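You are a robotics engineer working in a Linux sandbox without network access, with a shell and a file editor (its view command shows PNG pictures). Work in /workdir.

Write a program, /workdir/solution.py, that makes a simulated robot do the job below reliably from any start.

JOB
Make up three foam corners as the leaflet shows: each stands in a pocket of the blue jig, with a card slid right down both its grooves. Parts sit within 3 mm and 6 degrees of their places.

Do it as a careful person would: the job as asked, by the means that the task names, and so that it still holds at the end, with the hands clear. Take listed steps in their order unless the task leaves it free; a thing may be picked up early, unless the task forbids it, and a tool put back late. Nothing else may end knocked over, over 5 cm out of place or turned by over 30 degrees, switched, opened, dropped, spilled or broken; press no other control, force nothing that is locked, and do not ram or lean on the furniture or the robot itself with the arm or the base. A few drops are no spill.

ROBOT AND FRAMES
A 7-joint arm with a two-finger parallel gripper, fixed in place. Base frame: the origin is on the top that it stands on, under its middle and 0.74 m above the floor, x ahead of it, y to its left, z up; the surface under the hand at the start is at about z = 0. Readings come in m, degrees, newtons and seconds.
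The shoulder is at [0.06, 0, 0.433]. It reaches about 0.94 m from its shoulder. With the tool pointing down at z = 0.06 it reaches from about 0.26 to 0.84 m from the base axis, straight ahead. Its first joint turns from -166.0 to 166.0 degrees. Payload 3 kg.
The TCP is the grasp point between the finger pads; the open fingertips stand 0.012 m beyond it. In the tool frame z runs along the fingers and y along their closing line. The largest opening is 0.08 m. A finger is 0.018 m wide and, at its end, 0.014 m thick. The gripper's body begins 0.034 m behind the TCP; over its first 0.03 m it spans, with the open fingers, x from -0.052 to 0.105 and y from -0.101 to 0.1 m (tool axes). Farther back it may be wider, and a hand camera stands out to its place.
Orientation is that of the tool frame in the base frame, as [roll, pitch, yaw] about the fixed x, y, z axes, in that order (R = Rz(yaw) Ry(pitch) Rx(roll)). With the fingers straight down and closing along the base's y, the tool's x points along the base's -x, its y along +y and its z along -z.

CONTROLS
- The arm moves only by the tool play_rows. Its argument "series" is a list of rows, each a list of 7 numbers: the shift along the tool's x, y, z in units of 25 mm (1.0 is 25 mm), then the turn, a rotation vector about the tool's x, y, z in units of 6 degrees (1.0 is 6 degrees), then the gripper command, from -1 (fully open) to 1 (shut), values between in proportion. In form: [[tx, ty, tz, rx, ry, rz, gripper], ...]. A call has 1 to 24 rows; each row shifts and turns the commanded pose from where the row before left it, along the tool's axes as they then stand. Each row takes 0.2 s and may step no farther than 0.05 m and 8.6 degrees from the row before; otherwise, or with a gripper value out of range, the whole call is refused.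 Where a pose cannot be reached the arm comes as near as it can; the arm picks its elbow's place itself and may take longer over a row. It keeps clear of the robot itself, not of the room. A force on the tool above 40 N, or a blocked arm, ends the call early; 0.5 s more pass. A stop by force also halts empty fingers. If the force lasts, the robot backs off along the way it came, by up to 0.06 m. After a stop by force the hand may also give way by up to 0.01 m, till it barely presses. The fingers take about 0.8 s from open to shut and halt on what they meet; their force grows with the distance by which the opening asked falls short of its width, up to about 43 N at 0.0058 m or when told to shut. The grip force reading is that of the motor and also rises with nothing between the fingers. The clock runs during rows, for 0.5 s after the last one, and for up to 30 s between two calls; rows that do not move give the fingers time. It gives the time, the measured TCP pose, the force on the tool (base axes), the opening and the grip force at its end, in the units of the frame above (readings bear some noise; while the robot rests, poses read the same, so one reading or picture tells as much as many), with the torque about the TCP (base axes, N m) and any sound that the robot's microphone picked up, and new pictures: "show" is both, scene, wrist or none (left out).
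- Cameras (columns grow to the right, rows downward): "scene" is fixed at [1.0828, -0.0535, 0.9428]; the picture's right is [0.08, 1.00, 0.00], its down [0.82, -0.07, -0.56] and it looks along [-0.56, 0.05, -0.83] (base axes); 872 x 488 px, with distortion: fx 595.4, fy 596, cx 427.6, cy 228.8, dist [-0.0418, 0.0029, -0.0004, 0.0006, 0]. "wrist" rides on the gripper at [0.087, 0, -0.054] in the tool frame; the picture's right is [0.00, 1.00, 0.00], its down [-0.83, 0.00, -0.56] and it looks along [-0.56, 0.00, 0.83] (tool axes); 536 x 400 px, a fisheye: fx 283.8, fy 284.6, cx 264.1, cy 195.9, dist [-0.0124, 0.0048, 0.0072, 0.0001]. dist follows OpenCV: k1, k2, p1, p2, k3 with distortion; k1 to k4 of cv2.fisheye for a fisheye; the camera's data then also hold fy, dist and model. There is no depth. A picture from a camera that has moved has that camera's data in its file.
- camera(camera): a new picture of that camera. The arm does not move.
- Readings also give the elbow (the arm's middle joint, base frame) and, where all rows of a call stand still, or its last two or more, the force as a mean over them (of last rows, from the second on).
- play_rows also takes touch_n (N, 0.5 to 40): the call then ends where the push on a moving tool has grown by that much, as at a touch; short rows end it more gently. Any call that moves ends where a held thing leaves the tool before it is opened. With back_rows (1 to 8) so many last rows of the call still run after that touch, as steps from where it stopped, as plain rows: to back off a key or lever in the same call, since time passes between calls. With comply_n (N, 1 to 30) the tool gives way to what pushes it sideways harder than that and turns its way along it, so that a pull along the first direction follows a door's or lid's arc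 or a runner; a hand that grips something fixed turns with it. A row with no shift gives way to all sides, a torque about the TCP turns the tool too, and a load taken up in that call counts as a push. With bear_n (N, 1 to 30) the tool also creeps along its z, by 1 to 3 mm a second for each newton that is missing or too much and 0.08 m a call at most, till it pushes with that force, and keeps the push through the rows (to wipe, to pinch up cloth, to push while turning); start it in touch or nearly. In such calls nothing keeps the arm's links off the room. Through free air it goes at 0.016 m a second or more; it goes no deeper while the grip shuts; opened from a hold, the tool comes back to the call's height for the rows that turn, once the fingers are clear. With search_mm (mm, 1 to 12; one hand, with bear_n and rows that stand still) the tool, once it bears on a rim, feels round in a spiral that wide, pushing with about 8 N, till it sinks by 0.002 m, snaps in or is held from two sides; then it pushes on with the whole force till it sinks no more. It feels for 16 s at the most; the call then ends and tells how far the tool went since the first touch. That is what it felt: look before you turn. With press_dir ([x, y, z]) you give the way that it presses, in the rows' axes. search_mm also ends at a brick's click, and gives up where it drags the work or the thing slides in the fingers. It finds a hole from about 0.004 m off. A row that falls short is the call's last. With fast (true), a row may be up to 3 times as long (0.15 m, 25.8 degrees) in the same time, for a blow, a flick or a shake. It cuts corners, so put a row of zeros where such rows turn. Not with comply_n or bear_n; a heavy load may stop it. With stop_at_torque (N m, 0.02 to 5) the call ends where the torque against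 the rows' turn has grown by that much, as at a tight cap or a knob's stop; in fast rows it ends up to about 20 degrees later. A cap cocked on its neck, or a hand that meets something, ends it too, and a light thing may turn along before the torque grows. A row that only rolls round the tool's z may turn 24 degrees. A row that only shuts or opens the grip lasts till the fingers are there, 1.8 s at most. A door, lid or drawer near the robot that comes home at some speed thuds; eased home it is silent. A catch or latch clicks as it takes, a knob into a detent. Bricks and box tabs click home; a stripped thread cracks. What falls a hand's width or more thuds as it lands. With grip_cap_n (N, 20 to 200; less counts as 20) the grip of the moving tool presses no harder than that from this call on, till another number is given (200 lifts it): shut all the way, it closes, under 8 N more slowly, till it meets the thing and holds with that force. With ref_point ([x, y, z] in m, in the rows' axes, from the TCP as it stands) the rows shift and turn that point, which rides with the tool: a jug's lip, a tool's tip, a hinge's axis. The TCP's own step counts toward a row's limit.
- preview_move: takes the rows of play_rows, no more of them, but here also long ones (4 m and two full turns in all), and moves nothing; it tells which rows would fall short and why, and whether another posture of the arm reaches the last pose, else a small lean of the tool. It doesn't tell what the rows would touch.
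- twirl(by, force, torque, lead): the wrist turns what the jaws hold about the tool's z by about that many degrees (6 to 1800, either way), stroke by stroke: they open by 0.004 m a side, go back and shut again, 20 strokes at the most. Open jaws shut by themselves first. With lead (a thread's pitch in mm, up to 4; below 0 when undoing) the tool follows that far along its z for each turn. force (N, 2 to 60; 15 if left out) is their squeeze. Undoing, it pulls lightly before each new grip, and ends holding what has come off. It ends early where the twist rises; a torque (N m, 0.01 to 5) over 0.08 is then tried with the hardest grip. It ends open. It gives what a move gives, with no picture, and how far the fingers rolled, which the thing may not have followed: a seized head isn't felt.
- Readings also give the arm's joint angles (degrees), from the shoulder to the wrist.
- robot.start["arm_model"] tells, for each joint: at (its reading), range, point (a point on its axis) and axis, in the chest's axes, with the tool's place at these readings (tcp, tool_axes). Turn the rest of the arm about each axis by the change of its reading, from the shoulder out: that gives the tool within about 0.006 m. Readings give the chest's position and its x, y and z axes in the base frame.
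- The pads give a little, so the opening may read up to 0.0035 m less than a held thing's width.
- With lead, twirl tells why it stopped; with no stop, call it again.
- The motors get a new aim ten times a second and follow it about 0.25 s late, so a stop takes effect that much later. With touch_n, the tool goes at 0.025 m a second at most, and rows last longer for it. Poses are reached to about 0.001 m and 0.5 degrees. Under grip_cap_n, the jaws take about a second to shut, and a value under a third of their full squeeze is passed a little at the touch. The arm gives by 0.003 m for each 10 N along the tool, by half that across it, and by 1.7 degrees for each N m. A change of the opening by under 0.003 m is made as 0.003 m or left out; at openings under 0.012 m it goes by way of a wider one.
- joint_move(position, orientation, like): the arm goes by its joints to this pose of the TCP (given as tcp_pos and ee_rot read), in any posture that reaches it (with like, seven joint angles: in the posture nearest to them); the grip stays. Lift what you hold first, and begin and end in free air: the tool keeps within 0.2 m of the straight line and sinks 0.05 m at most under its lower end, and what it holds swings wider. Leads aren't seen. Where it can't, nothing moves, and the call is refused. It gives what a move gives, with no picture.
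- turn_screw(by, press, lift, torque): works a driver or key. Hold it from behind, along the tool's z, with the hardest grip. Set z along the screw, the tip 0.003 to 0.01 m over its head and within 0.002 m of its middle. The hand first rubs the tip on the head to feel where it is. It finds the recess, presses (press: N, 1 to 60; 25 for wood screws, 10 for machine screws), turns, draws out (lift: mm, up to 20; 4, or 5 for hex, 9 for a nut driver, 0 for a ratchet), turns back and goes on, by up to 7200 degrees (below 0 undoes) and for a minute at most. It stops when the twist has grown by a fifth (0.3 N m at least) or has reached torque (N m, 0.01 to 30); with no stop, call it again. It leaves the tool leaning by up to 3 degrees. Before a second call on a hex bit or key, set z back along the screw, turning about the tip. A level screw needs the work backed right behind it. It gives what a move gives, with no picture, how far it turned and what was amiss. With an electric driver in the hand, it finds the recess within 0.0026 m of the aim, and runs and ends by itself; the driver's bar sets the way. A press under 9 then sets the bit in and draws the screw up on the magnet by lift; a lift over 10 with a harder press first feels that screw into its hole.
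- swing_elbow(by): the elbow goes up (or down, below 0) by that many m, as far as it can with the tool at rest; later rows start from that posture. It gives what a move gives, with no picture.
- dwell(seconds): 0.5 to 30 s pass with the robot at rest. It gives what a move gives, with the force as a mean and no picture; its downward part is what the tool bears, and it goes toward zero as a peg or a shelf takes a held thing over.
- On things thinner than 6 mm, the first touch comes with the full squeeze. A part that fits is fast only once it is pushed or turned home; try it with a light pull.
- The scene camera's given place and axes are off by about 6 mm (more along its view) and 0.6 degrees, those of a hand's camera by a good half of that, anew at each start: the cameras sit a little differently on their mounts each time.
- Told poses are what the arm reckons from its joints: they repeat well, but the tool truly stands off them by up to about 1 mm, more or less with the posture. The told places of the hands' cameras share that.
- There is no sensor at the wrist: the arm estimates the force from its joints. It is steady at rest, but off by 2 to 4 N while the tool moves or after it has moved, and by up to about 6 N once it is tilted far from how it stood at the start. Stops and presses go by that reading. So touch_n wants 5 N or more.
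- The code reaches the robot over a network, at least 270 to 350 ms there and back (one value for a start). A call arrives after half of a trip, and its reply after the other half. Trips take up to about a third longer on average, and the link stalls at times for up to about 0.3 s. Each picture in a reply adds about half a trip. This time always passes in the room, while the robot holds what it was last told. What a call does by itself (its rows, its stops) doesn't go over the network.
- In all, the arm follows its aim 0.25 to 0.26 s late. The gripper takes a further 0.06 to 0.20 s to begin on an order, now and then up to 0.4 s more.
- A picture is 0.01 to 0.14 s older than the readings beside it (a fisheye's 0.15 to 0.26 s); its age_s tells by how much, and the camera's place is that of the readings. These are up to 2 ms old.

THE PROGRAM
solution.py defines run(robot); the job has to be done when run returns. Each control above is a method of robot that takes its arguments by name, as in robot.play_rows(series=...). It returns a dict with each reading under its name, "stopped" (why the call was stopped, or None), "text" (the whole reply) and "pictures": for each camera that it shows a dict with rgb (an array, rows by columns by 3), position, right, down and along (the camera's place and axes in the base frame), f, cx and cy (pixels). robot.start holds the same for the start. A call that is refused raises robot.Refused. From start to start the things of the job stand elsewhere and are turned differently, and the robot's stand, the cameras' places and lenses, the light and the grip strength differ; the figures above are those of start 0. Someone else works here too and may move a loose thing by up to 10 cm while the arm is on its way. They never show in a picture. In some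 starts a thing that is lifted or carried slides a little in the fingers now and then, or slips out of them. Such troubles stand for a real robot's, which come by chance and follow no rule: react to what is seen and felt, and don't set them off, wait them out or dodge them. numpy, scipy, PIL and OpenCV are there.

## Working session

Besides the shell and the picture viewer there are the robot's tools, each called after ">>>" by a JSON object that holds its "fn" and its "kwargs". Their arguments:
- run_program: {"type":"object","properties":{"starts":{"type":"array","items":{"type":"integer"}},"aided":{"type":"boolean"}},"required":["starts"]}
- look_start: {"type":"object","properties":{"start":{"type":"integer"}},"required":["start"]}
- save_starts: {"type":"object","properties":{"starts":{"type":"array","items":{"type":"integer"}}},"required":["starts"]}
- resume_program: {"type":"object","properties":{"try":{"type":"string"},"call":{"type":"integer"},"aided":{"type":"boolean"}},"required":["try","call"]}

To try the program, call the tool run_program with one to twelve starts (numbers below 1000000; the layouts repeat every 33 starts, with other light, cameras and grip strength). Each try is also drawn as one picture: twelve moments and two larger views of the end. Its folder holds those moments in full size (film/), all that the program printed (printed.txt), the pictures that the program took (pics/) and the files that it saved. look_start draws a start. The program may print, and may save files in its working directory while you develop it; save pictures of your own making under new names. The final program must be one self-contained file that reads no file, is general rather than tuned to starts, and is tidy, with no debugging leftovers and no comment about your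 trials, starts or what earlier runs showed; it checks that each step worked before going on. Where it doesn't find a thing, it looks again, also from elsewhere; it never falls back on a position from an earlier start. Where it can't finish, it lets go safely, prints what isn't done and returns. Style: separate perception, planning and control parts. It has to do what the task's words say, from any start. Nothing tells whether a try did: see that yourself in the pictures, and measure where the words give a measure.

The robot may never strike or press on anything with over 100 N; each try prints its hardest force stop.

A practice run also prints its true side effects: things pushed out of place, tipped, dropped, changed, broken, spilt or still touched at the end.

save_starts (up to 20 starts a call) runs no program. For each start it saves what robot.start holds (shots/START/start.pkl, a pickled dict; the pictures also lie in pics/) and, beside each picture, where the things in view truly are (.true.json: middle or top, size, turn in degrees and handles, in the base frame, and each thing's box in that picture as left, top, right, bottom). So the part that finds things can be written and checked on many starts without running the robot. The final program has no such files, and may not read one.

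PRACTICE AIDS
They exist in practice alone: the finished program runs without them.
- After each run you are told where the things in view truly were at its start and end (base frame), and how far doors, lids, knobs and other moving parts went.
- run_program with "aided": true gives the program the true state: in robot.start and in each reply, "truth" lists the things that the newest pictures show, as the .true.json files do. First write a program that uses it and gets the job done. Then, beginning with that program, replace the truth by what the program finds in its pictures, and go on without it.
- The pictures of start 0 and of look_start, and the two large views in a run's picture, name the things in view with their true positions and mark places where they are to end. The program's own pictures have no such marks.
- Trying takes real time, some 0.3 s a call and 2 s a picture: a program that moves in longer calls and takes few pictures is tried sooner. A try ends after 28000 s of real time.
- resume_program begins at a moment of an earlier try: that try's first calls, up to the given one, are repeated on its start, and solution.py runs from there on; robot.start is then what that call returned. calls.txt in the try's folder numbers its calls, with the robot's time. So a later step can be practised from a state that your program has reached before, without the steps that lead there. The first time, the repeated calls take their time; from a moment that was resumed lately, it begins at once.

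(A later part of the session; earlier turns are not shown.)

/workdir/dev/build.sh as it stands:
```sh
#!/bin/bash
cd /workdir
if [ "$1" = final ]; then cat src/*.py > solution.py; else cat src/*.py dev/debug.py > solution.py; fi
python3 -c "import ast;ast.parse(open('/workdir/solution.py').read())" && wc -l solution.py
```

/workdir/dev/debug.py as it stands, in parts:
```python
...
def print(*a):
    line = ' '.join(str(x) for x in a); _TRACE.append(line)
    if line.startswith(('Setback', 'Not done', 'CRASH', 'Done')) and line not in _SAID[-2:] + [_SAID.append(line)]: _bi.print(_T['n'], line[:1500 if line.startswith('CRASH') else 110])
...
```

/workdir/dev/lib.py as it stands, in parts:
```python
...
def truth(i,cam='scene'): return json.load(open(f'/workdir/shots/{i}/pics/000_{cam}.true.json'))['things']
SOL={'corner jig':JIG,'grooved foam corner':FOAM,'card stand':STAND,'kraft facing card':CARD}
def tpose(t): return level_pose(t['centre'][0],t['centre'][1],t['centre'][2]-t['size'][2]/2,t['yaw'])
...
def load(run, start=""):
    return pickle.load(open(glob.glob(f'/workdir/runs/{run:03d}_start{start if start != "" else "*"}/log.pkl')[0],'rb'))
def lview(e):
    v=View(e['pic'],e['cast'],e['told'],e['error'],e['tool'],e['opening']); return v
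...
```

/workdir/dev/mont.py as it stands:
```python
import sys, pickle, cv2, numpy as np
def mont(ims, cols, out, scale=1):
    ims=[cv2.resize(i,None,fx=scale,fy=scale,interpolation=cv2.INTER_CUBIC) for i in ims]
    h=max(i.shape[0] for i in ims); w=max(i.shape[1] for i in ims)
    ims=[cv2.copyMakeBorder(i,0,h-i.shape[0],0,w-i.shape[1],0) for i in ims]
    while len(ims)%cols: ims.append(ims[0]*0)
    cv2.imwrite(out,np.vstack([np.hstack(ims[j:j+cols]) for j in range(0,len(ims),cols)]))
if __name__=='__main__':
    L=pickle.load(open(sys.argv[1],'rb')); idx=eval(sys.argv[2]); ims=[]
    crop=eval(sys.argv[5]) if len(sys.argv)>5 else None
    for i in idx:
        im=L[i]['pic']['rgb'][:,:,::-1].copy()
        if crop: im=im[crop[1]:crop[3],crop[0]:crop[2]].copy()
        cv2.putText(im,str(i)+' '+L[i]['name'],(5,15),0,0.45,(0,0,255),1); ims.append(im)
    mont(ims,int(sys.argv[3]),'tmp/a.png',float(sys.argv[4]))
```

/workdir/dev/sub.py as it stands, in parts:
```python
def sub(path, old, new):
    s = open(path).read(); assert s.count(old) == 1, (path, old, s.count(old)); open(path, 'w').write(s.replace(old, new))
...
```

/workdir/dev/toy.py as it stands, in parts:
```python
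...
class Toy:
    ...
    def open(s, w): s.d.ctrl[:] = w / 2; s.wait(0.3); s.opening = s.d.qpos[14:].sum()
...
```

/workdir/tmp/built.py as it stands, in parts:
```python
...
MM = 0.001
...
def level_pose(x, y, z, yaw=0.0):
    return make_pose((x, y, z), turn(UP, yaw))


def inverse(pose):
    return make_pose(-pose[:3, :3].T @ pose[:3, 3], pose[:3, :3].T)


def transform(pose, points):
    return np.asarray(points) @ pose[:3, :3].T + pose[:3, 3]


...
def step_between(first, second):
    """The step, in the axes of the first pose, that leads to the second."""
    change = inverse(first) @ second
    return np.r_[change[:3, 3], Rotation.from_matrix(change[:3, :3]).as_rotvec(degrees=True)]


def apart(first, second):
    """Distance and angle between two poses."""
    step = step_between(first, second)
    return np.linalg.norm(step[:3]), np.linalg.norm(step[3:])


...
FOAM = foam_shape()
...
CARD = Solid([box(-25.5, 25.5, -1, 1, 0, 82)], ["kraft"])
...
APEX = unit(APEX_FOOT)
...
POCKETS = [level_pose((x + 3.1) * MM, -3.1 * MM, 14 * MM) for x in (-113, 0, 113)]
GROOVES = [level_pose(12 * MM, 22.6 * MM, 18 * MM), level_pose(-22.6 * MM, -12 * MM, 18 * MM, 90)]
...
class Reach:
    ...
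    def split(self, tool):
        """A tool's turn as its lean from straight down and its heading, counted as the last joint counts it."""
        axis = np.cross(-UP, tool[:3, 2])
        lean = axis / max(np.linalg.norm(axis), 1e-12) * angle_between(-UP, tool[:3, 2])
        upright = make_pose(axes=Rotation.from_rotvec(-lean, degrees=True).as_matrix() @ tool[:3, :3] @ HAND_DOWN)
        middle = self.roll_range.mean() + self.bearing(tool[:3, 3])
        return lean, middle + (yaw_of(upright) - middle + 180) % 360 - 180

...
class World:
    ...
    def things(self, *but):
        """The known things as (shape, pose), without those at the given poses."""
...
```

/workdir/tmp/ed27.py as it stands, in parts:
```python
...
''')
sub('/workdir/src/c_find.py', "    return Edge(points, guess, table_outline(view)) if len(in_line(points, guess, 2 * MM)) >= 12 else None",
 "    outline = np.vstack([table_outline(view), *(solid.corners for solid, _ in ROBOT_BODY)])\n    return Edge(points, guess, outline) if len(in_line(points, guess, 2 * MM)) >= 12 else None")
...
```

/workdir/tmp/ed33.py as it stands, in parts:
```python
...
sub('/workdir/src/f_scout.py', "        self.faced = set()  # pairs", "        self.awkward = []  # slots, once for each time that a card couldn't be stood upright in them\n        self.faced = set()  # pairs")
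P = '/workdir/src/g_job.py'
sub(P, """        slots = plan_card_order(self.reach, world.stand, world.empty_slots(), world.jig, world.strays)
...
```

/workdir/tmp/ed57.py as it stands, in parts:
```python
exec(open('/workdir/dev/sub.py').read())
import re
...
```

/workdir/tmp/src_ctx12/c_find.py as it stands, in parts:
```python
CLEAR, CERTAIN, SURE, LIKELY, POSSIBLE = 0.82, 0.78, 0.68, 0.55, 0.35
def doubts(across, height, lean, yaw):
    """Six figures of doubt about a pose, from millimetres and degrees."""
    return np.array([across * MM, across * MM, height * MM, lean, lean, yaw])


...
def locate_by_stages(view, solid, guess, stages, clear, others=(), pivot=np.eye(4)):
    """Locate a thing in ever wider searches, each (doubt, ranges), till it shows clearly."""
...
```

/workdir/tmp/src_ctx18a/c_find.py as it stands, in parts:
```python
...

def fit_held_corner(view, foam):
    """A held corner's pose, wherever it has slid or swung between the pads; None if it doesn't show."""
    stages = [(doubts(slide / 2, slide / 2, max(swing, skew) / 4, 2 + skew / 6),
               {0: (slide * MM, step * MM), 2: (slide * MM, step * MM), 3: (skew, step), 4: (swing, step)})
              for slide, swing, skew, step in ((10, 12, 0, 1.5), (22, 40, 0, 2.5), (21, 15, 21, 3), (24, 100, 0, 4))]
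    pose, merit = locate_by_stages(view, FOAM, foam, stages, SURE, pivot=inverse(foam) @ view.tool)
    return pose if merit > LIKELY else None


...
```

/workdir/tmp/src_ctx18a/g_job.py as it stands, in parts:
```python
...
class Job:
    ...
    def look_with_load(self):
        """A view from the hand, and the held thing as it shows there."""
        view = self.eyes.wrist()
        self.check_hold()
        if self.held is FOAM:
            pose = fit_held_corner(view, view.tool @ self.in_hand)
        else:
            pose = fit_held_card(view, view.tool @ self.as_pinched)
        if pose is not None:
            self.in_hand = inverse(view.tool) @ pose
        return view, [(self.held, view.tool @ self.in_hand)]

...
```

```bash
cd /workdir; cat > tmp/ed58.py <<'EOF'
exec(open('/workdir/dev/sub.py').read())
sub('/workdir/src/c_find.py','def fit_held_corner(view, foam):','def fit_held_corner(view, foam, others):')
sub('/workdir/src/c_find.py','stages, SURE, pivot=inverse(foam) @ view.tool)','stages, SURE, others, inverse(foam) @ view.tool)')
sub('/workdir/src/g_job.py','fit_held_corner(view, view.tool @ self.in_hand)','fit_held_corner(view, view.tool @ self.in_hand, self.world.things())')
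EOF
python3 tmp/ed58.py; grep -n "fit_held_corner" src/*.py dev/debug.py dev/toy.py
cat > tmp/t_ho.py <<'EOF'
import os; os.environ['OMP_NUM_THREADS'] = os.environ['OPENBLAS_NUM_THREADS'] = '1'
exec(open('/workdir/dev/lib.py').read())
import multiprocessing, time
cv2.setNumThreads(1)
def fit(view, foam, others):
    stages = [(doubts(slide / 2, slide / 2, max(swing, skew) / 4, 2 + skew / 6),
               {0: (slide * MM, step * MM), 2: (slide * MM, step * MM), 3: (skew, step), 4: (swing, step)})
              for slide, swing, skew, step in ((10, 12, 0, 1.5), (22, 40, 0, 2.5), (21, 15, 21, 3), (24, 100, 0, 4))]
    return locate_by_stages(view, FOAM, foam, stages, SURE, others, inverse(foam) @ view.tool)
def one(f):
    out=[]
    for i,e in enumerate(pickle.load(open(f,'rb'))):
        if e['name']!='look_with_load' or not e['fits'] or e['fits'][0]['name']!='grooved foam corner' or e['fits'][0]['others'] or not e['truth']: continue
        g=e['fits'][0]['guess']; v=lview(e); c=transform(g,FOAM.middle)
        ts=[t for t in e['truth'] if t['name']=='grooved foam corner']
        if not ts: continue
        t=min(ts,key=lambda t:np.linalg.norm(c-t['centre']))
        if np.linalg.norm(c-t['centre'])>0.05: continue
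        others=[(SOL[u['name']],tpose(u)) for u in e['truth'] if u is not t and u['name'] in SOL and u['tilt']<8]
        r=[]
        for o in ((),others):
            t0=time.time(); p,m=fit(v,g,o); r+=[m,np.linalg.norm(transform(p,FOAM.middle)-t['centre'])*1e3,time.time()-t0]
        out.append((f[14:-8],i,t['centre'][2],*r))
    return out
if __name__=='__main__':
    fs=[f for f in sorted(glob.glob('/workdir/runs/*/log.pkl')) if int(f[14:17])>=52]
    with multiprocessing.Pool(2) as pool: R=sum(pool.map(one,fs,1),[])
    pickle.dump(R,open('/workdir/tmp/ho.pkl','wb'))
    A=np.array([r[2:] for r in R]); low=A[:,0]<0.068
    for nm,k in (('seated',low),('up',~low)):
        print(nm,k.sum())
        for j in (1,4): print('  merit pct',np.percentile(A[k,j],[0,1,5,25,50]),'err',np.percentile(A[k,j+1],[50,90,99,100]),'time',A[k,j+2].mean())
    for r in R:
        if abs(r[4]-r[7])>1.5 or max(r[4],r[7])>4: print(r[0],r[1],np.array(r[2:]))
EOF
timeout 560 python3 tmp/t_ho.py
```

```text
src/c_find.py:192:def fit_held_corner(view, foam, others):
src/g_job.py:81:            pose = fit_held_corner(view, view.tool @ self.in_hand, self.world.things())
seated 176
  merit pct [0.49 0.51 0.69 0.76 0.8 ] err [ 1.98  3.3   4.7  14.88] time 0.2867790149016814
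  merit pct [0.7  0.72 0.74 0.77 0.81] err [1.91 3.14 3.99 4.2 ] time 0.17742724987593564
up 853
  merit pct [0.61 0.68 0.74 0.78 0.81] err [ 1.88  3.28  5.69 12.61] time 0.23316897065809994
  merit pct [0.38 0.7  0.74 0.78 0.82] err [ 1.92  3.24  5.51 12.61] time 0.21576311496050388
052_start20 10 [0.11 0.8  4.09 0.22 0.8  4.09 0.22]
052_start20 54 [ 0.07  0.74 14.88  1.85  0.74  3.12  0.2 ]
052_start20 55 [0.16 0.74 5.1  0.52 0.74 5.1  0.53]
052_start20 56 [0.09 0.75 4.27 0.22 0.75 4.27 0.21]
052_start20 57 [0.07 0.7  3.79 0.22 0.75 4.2  0.19]
053_start14 152 [0.06 0.76 3.71 0.2  0.86 1.07 0.14]
053_start20 39 [0.11 0.79 4.07 0.22 0.79 4.07 0.2 ]
053_start20 105 [0.08 0.61 6.54 1.46 0.59 8.45 1.58]
053_start20 106 [0.17 0.64 5.94 1.4  0.64 5.94 1.53]
053_start20 107 [0.08 0.62 6.84 1.4  0.62 6.84 1.49]
053_start20 108 [0.07 0.65 6.61 1.44 0.38 5.56 1.59]
054_start12 9 [ 0.08  0.71 12.15  1.5   0.71 12.15  1.56]
054_start12 10 [0.11 0.75 8.93 0.22 0.75 8.93 0.22]
054_start12 11 [ 0.12  0.72 10.05  0.22  0.72 10.05  0.21]
054_start12 12 [ 0.11  0.72 12.61  0.62  0.72 12.61  0.72]
054_start12 13 [ 0.08  0.75 12.16  0.22  0.75 12.16  0.24]
066_start14 64 [0.07 0.67 6.1  1.67 0.85 1.29 0.16]
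066_start14 81 [0.11 0.81 0.76 0.2  0.95 2.59 0.16]
066_start20 12 [0.07 0.8  4.23 0.22 0.76 4.01 0.2 ]
066_start20 24 [0.11 0.77 5.46 0.21 0.77 5.46 0.2 ]
066_start20 25 [0.11 0.75 4.35 0.21 0.75 4.35 0.2 ]
068_start125 192 [0.11 0.81 0.93 0.21 0.91 3.18 0.17]
068_start125 297 [0.18 0.82 4.2  0.21 0.82 4.2  0.2 ]
068_start149 134 [0.18 0.8  4.02 0.2  0.87 4.07 0.18]
069_start12 46 [0.08 0.83 4.32 0.2  0.83 4.32 0.18]
069_start12 89 [0.13 0.75 4.05 0.2  0.75 4.05 0.16]
069_start5 61 [0.07 0.83 4.1  0.22 0.82 3.98 0.19]
069_start5 154 [0.18 0.81 4.42 0.21 0.81 4.42 0.2 ]
```

```bash
cd /workdir; cat > tmp/t_off.py <<'EOF'
exec(open('/workdir/dev/lib.py').read())
FO=[];CO=[];CJ=[]
for fn in sys.argv[1:]:
  for line in open(fn):
    if not line.strip(): continue
    st, jig, foams, cards = line.split('|')
    jx, jy, jyaw = map(float, jig.split())
    F = np.array(foams.split(), float).reshape(-1, 4); C = np.array(cards.split(), float).reshape(-1, 4)
    J = level_pose(jx * MM, jy * MM, 0, jyaw)
    for k,P in enumerate(POCKETS):
        want = transform(J @ P, FOAM.middle) / MM; f = F[np.linalg.norm(F[:, :3] - want, axis=1).argmin()]
        FO.append(np.r_[k,transform(inverse(J@P),f[:3]*MM)[:2]/MM]); Fp=level_pose(f[0]*MM,f[1]*MM,0.014,f[3])
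        for g,G in enumerate(GROOVES):
            want = transform(J @ P @ G, CARD.middle) / MM; c = C[np.linalg.norm(C[:, :3] - want, axis=1).argmin()]
            CO.append(np.r_[g,transform(inverse(Fp@G),c[:3]*MM)[:2]/MM]); CJ.append(np.r_[g,transform(inverse(J@P@G),c[:3]*MM)[:2]/MM])
FO,CO,CJ=map(np.array,(FO,CO,CJ))
for k in range(3): print('foam',k,FO[FO[:,0]==k,1:].mean(0),FO[FO[:,0]==k,1:].std(0))
for g in range(2):
    print('card in foam',g,CO[CO[:,0]==g,1:].mean(0),CO[CO[:,0]==g,1:].std(0),'in jig',CJ[CJ[:,0]==g,1:].mean(0),CJ[CJ[:,0]==g,1:].std(0))
    print(np.histogram(CO[CO[:,0]==g,1],np.arange(-3,3.1,.75))[0],np.histogram(CO[CO[:,0]==g,2],np.arange(-3,3.1,.75))[0])
print(np.percentile(np.linalg.norm(CJ[:,1:],axis=1),[50,90,99,100]))
EOF
python3 tmp/t_off.py tmp/ends67.txt tmp/ends73.txt; ls start0/pics; cat start0/pics/000_scene.json | cut -c1-1500
```

```text
foam 0 [ 0.25 -0.28] [0.75 0.75]
foam 1 [ 0.29 -0.32] [0.79 0.8 ]
foam 2 [ 0.19 -0.59] [0.61 0.95]
card in foam 0 [-1.6   1.09] [0.47 0.44] in jig [-1.35  0.69] [0.8  0.94]
[ 5 38 26  3  0  0  0  0] [ 0  0  0  0 18 44 10  0]
card in foam 1 [1.03 0.99] [0.61 0.52] in jig [0.65 0.75] [0.87 0.8 ]
[ 0  0  0  1 21 33 17  0] [ 0  0  0  1 25 36  9  1]
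[1.67 2.41 3.   3.37]
000_scene.json
000_scene.png
000_wrist.json
000_wrist.png
{"position": [1.0828, -0.0535, 0.9428], "right": [0.0816, 0.9967, 0.0], "down": [0.8235, -0.0674, -0.5633], "along": [-0.5614, 0.046, -0.8263], "f": 595.4, "cx": 427.6, "cy": 228.8, "fy": 596.0, "dist": [-0.0418, 0.0029, -0.0004, 0.0006, 0], "model": "radial", "age_s": 0.087}
```

View /workdir/runs/073_start161/film.png

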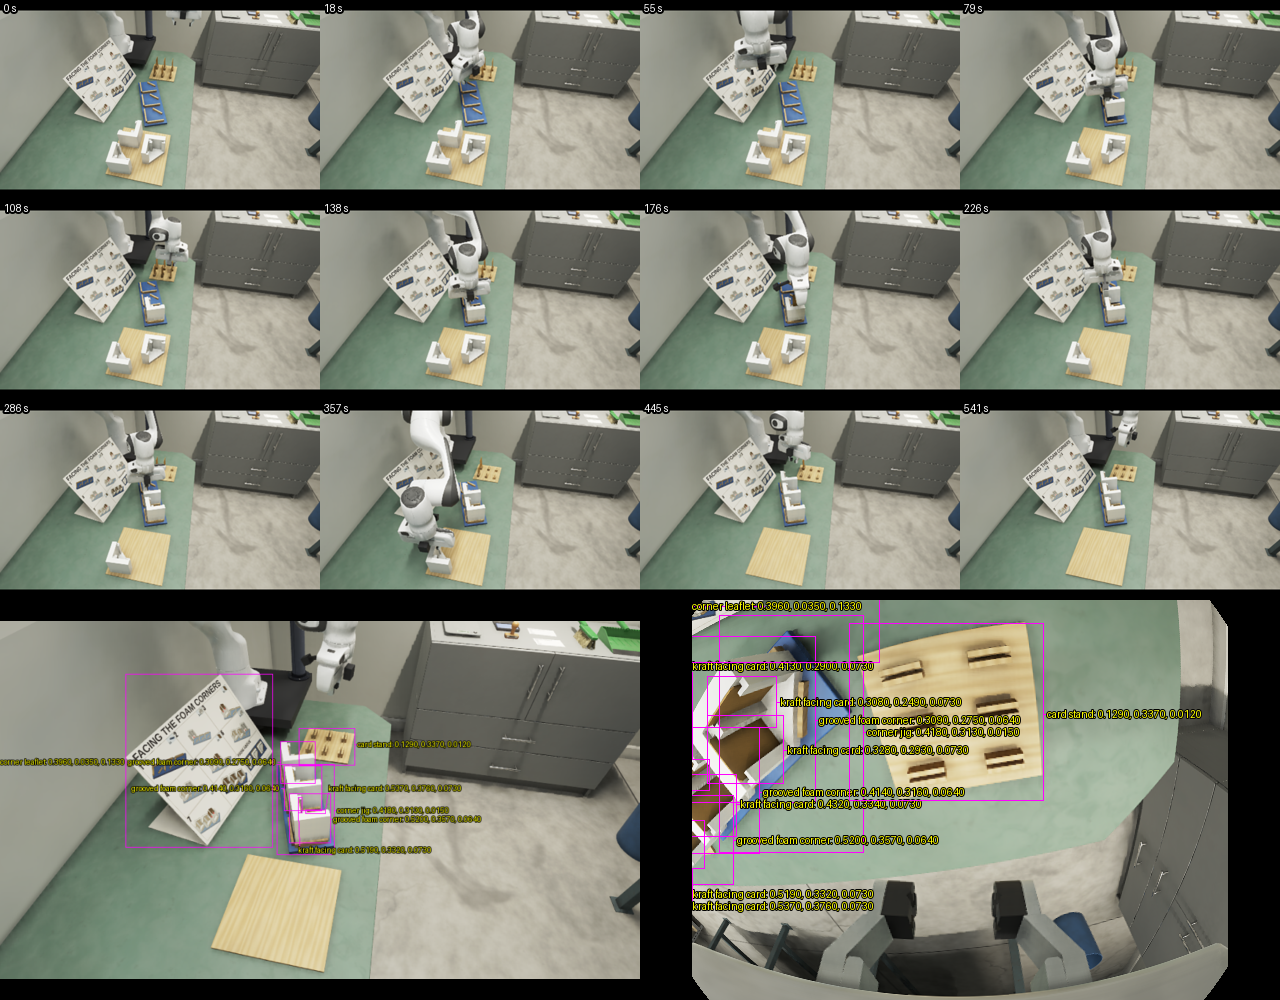

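```bash
cd /workdir; cat > tmp/t_off2.py <<'EOF'
exec(open('/workdir/dev/lib.py').read())
rows=[]; ins=[]
for f in sorted(glob.glob('/workdir/runs/*/log.pkl')):
    if int(f[14:17])<48: continue
    L=pickle.load(open(f,'rb'))
    for i,e in enumerate(L):
        if not e['truth']: continue
        if e['name']=='look_with_load' and e['opening']<0.004 and i+1<len(L) and L[i+1]['name']=='look_at' and L[i+1]['truth']:
            def rel(T,z0,z1,near=None):
                out=[]
                for c in T:
                    if c['name']=='kraft facing card' and z0<c['centre'][2]<z1:
                        for t in T:
                            if t['name']=='grooved foam corner' and abs(t['centre'][2]-0.064)<0.002:
                                for g,G in enumerate(GROOVES):
                                    d=transform(inverse(tpose(t)@G),c['centre'])[:2]/MM
                                    if abs(d).max()<8 and (near is None or (g==near[0] and np.linalg.norm(np.subtract(t['centre'],near[1]))<0.01)): out.append((g,t['centre'],d,tpose(t)))
                return out
            a=rel(e['truth'],0.14,0.18)
            if a and (b:=rel(L[i+1]['truth'],0.07,0.076,a[0])):
                rows.append(np.r_[a[0][0],a[0][2],b[0][2],transform(inverse(a[0][3]@GROOVES[a[0][0]]),transform(b[0][3],GROOVES[a[0][0]][:3,3]))[:2]/MM])
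        if e['name']=='look_at' and len(e['fits'])>=2 and e['fits'][0]['name']=='corner jig' and e['fits'][-1]['name']=='grooved foam corner' and e['fits'][-1]['merit']>0.55:
            J=[x for x in e['fits'] if x['name']=='corner jig'][-1]['pose']; F=e['fits'][-1]['pose']
            tj=[t for t in e['truth'] if t['name']=='corner jig']; tf=[t for t in e['truth'] if t['name']=='grooved foam corner' and np.linalg.norm(transform(F,FOAM.middle)-t['centre'])<0.01]
            if tj and tf:
                k=np.argmin([apart(J@P,F)[0] for P in POCKETS])
                ins.append(np.r_[k,step_between(J@POCKETS[k],F)[:2]/MM,step_between(tpose(tj[0])@POCKETS[k],tpose(tf[0]))[:2]/MM])
R=np.array(rows); I=np.array(ins)
for g in (0,1):
    r=R[R[:,0]==g,1:]; print(g,len(r),'held',r[:,:2].mean(0),r[:,:2].std(0),'end',r[:,2:4].mean(0),r[:,2:4].std(0),'foam moved',r[:,4:].mean(0),r[:,4:].std(0),'corr',np.corrcoef(r[:,0],r[:,2])[0,1])
for k in range(3):
    r=I[I[:,0]==k,1:]; print('pocket',k,len(r),'seen',r[:,:2].mean(0),r[:,:2].std(0),'true',r[:,2:].mean(0),r[:,2:].std(0),'diff std',(r[:,:2]-r[:,2:]).std(0))
print('seen along apex pct',np.percentile(I[:,1:3]@APEX[:2],[1,10,50,90,99]),'across',np.percentile(I[:,1:3]@[.707,.707],[1,10,50,90,99]))
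EOF
python3 tmp/t_off2.py
```

```text
0 137 held [-0.   -2.02] [0.71 0.57] end [-1.12  1.09] [0.65 0.53] foam moved [ 0.05 -0.43] [0.77 0.69] corr -0.19075186827533935
1 130 held [ 0.09 -1.99] [0.77 0.58] end [1.03 1.06] [0.7  0.48] foam moved [-0.12 -0.09] [0.64 0.69] corr -0.1366514499406513
pocket 0 263 seen [ 0.23 -0.48] [0.62 0.59] true [ 0.37 -0.15] [0.66 0.65] diff std [0.3  0.61]
pocket 1 253 seen [ 0.06 -0.55] [0.63 0.57] true [ 0.17 -0.23] [0.7  0.72] diff std [0.3  0.38]
pocket 2 210 seen [ 0.33 -0.5 ] [1.25 0.58] true [ 0.01 -0.19] [0.63 0.89] diff std [1.14 0.59]
seen along apex pct [-1.21 -0.87 -0.56  0.11  0.63] across [-1.91 -1.23 -0.18  0.74  1.44]
```

```bash
cd /workdir && python3 dev/lint.py; dev/build.sh final && cp solution.py tmp/final_082.py && wc -l solution.py && diff tmp/final_073.py solution.py; python3 -c "import ast;ast.parse(open('/workdir/solution.py').read())"; head -c 1500 tmp/ends73.txt; cat dev/measure.py
```

```text
UNUSED ['run']
DUP set()
NODOC ['merits', 'merits', 'queue_up', 'line_up', 'line_up']
TIGHT 41 turn(axis, degrees):
TIGHT 308 placed(pose, parts):
TIGHT 364 ramp(values, low, hi
TIGHT 658 Kind:
TIGHT 769 table_outline(view):
3026 lines
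3026 solution.py
3026 solution.py
848c848
< def fit_held_corner(view, foam):
---
> def fit_held_corner(view, foam, others):
853c853
<     pose, merit = locate_by_stages(view, FOAM, foam, stages, SURE, pivot=inverse(foam) @ view.tool)
---
>     pose, merit = locate_by_stages(view, FOAM, foam, stages, SURE, others, inverse(foam) @ view.tool)
2475c2475
<             pose = fit_held_corner(view, view.tool @ self.in_hand)
---
>             pose = fit_held_corner(view, view.tool @ self.in_hand, self.world.things())
150|494 -123 -96|477 -238 64 -96 502 -14 64 -96 490 -126 64 -96|525 -27 73 85 512 -138 73 84 500 -251 73 84 494 11 73 -6 482 -101 73 -6 469 -214 73 -7
151|498 361 50|575 448 64 50 431 274 64 50 503 362 64 50|419 297 73 51 491 386 73 50 564 471 73 50 424 249 73 140 496 337 73 140 569 423 73 140
152|448 305 144|449 310 64 144 539 243 64 144 358 377 64 144|517 230 73 144 427 297 73 144 335 364 73 143 564 237 73 54 474 304 73 54 383 371 73 54
153|423 370 -101|397 258 64 -101 441 479 64 -101 419 368 64 -101|462 464 73 78 440 354 73 79 418 243 73 79 435 503 73 169 413 394 73 170 391 283 73 169
154|433 370 77|462 483 64 77 413 263 64 77 436 374 64 77|392 278 73 77 415 391 73 77 441 498 73 77 418 237 73 167 442 349 73 168 468 457 73 167
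155|504 369 -61|557 265 64 -61 449 463 64 -61 503 364 64 -61|474 465 73 119 529 366 73 119 583 268 73 119 428 478 73 28 483 379 73 29 536 281 73 28
156|404 305 10|519 322 64 11 297 283 64 10 408 302 64 10|303 308 73 10 414 327 73 10 525 347 73 11 276 268 73 100 386 287 73 100 497 306 73 101
157|454 294 73|458 298 64 73 425 189 64 73 490 406 64 73|406 205 73 74 438 314 73 73 470 423 73 73 429 163 73 -17 461 272 73 163 494 379 73 163
158|415 337 180|299 341 64 180 525 341 64 -180 412 341 64 180|515 317 73 1 402 318 73 0 289 317 73 -180 549 353 73 90 436 352 73 90 323 353 73 90
159|407 320 -155|300 274 64 -155 506 370 64 -156 403 323 64 -155|506 344 73 24 403 297 73 25 300 248 73 25 523 389 73 115 420 342 73 115 317 293 73 115
160|465 337 180|348 341 64 exec(open('/workdir/dev/lib.py').read())
# each line: start | jig x y yaw | foams (x y z yaw)x3 | cards (x y z yaw)x6, in mm
for line in open(sys.argv[1]):
    if not line.strip(): continue
    st, jig, foams, cards = line.split('|')
    jx, jy, jyaw = map(float, jig.split())
    F = np.array(foams.split(), float).reshape(-1, 4); C = np.array(cards.split(), float).reshape(-1, 4)
    best = None
    for dy in np.arange(-0.5, 0.51, 0.1):   # the jig's turn is told to a degree
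        J = level_pose(jx * MM, jy * MM, 0, jyaw + dy); fe, ce, fa, ca, rel = [], [], [], [], []
        for P in POCKETS:
            want = transform(J @ P, FOAM.middle) / MM; f = F[np.linalg.norm(F[:, :3] - want, axis=1).argmin()]
            fe.append(np.linalg.norm(f[:3] - want)); fa.append(abs((f[3] - jyaw + 180) % 360 - 180))
            for G in GROOVES:
                want = transform(J @ P @ G, CARD.middle) / MM; c = C[np.linalg.norm(C[:, :3] - want, axis=1).argmin()]
                ce.append(np.linalg.norm(c[:3] - want)); ca.append(abs((c[3] - yaw_of(J @ P @ G) + 90) % 180 - 90))
                rel.append(np.linalg.norm(c[:3] - transform(level_pose(f[0] * MM, f[1] * MM, 0.014, f[3]) @ G, CARD.middle) / MM))
        s = np.sum(np.square(fe + ce))
        if best is None or s < best[0]: best = (s, max(fe), max(fa), max(ce), max(ca), max(rel))
    print(st, 'foam %.1f mm %.0f deg; card (jig frame) %.1f mm %.0f deg; card (foam frame) %.1f mm' % best[1:], len(F), len(C))
```

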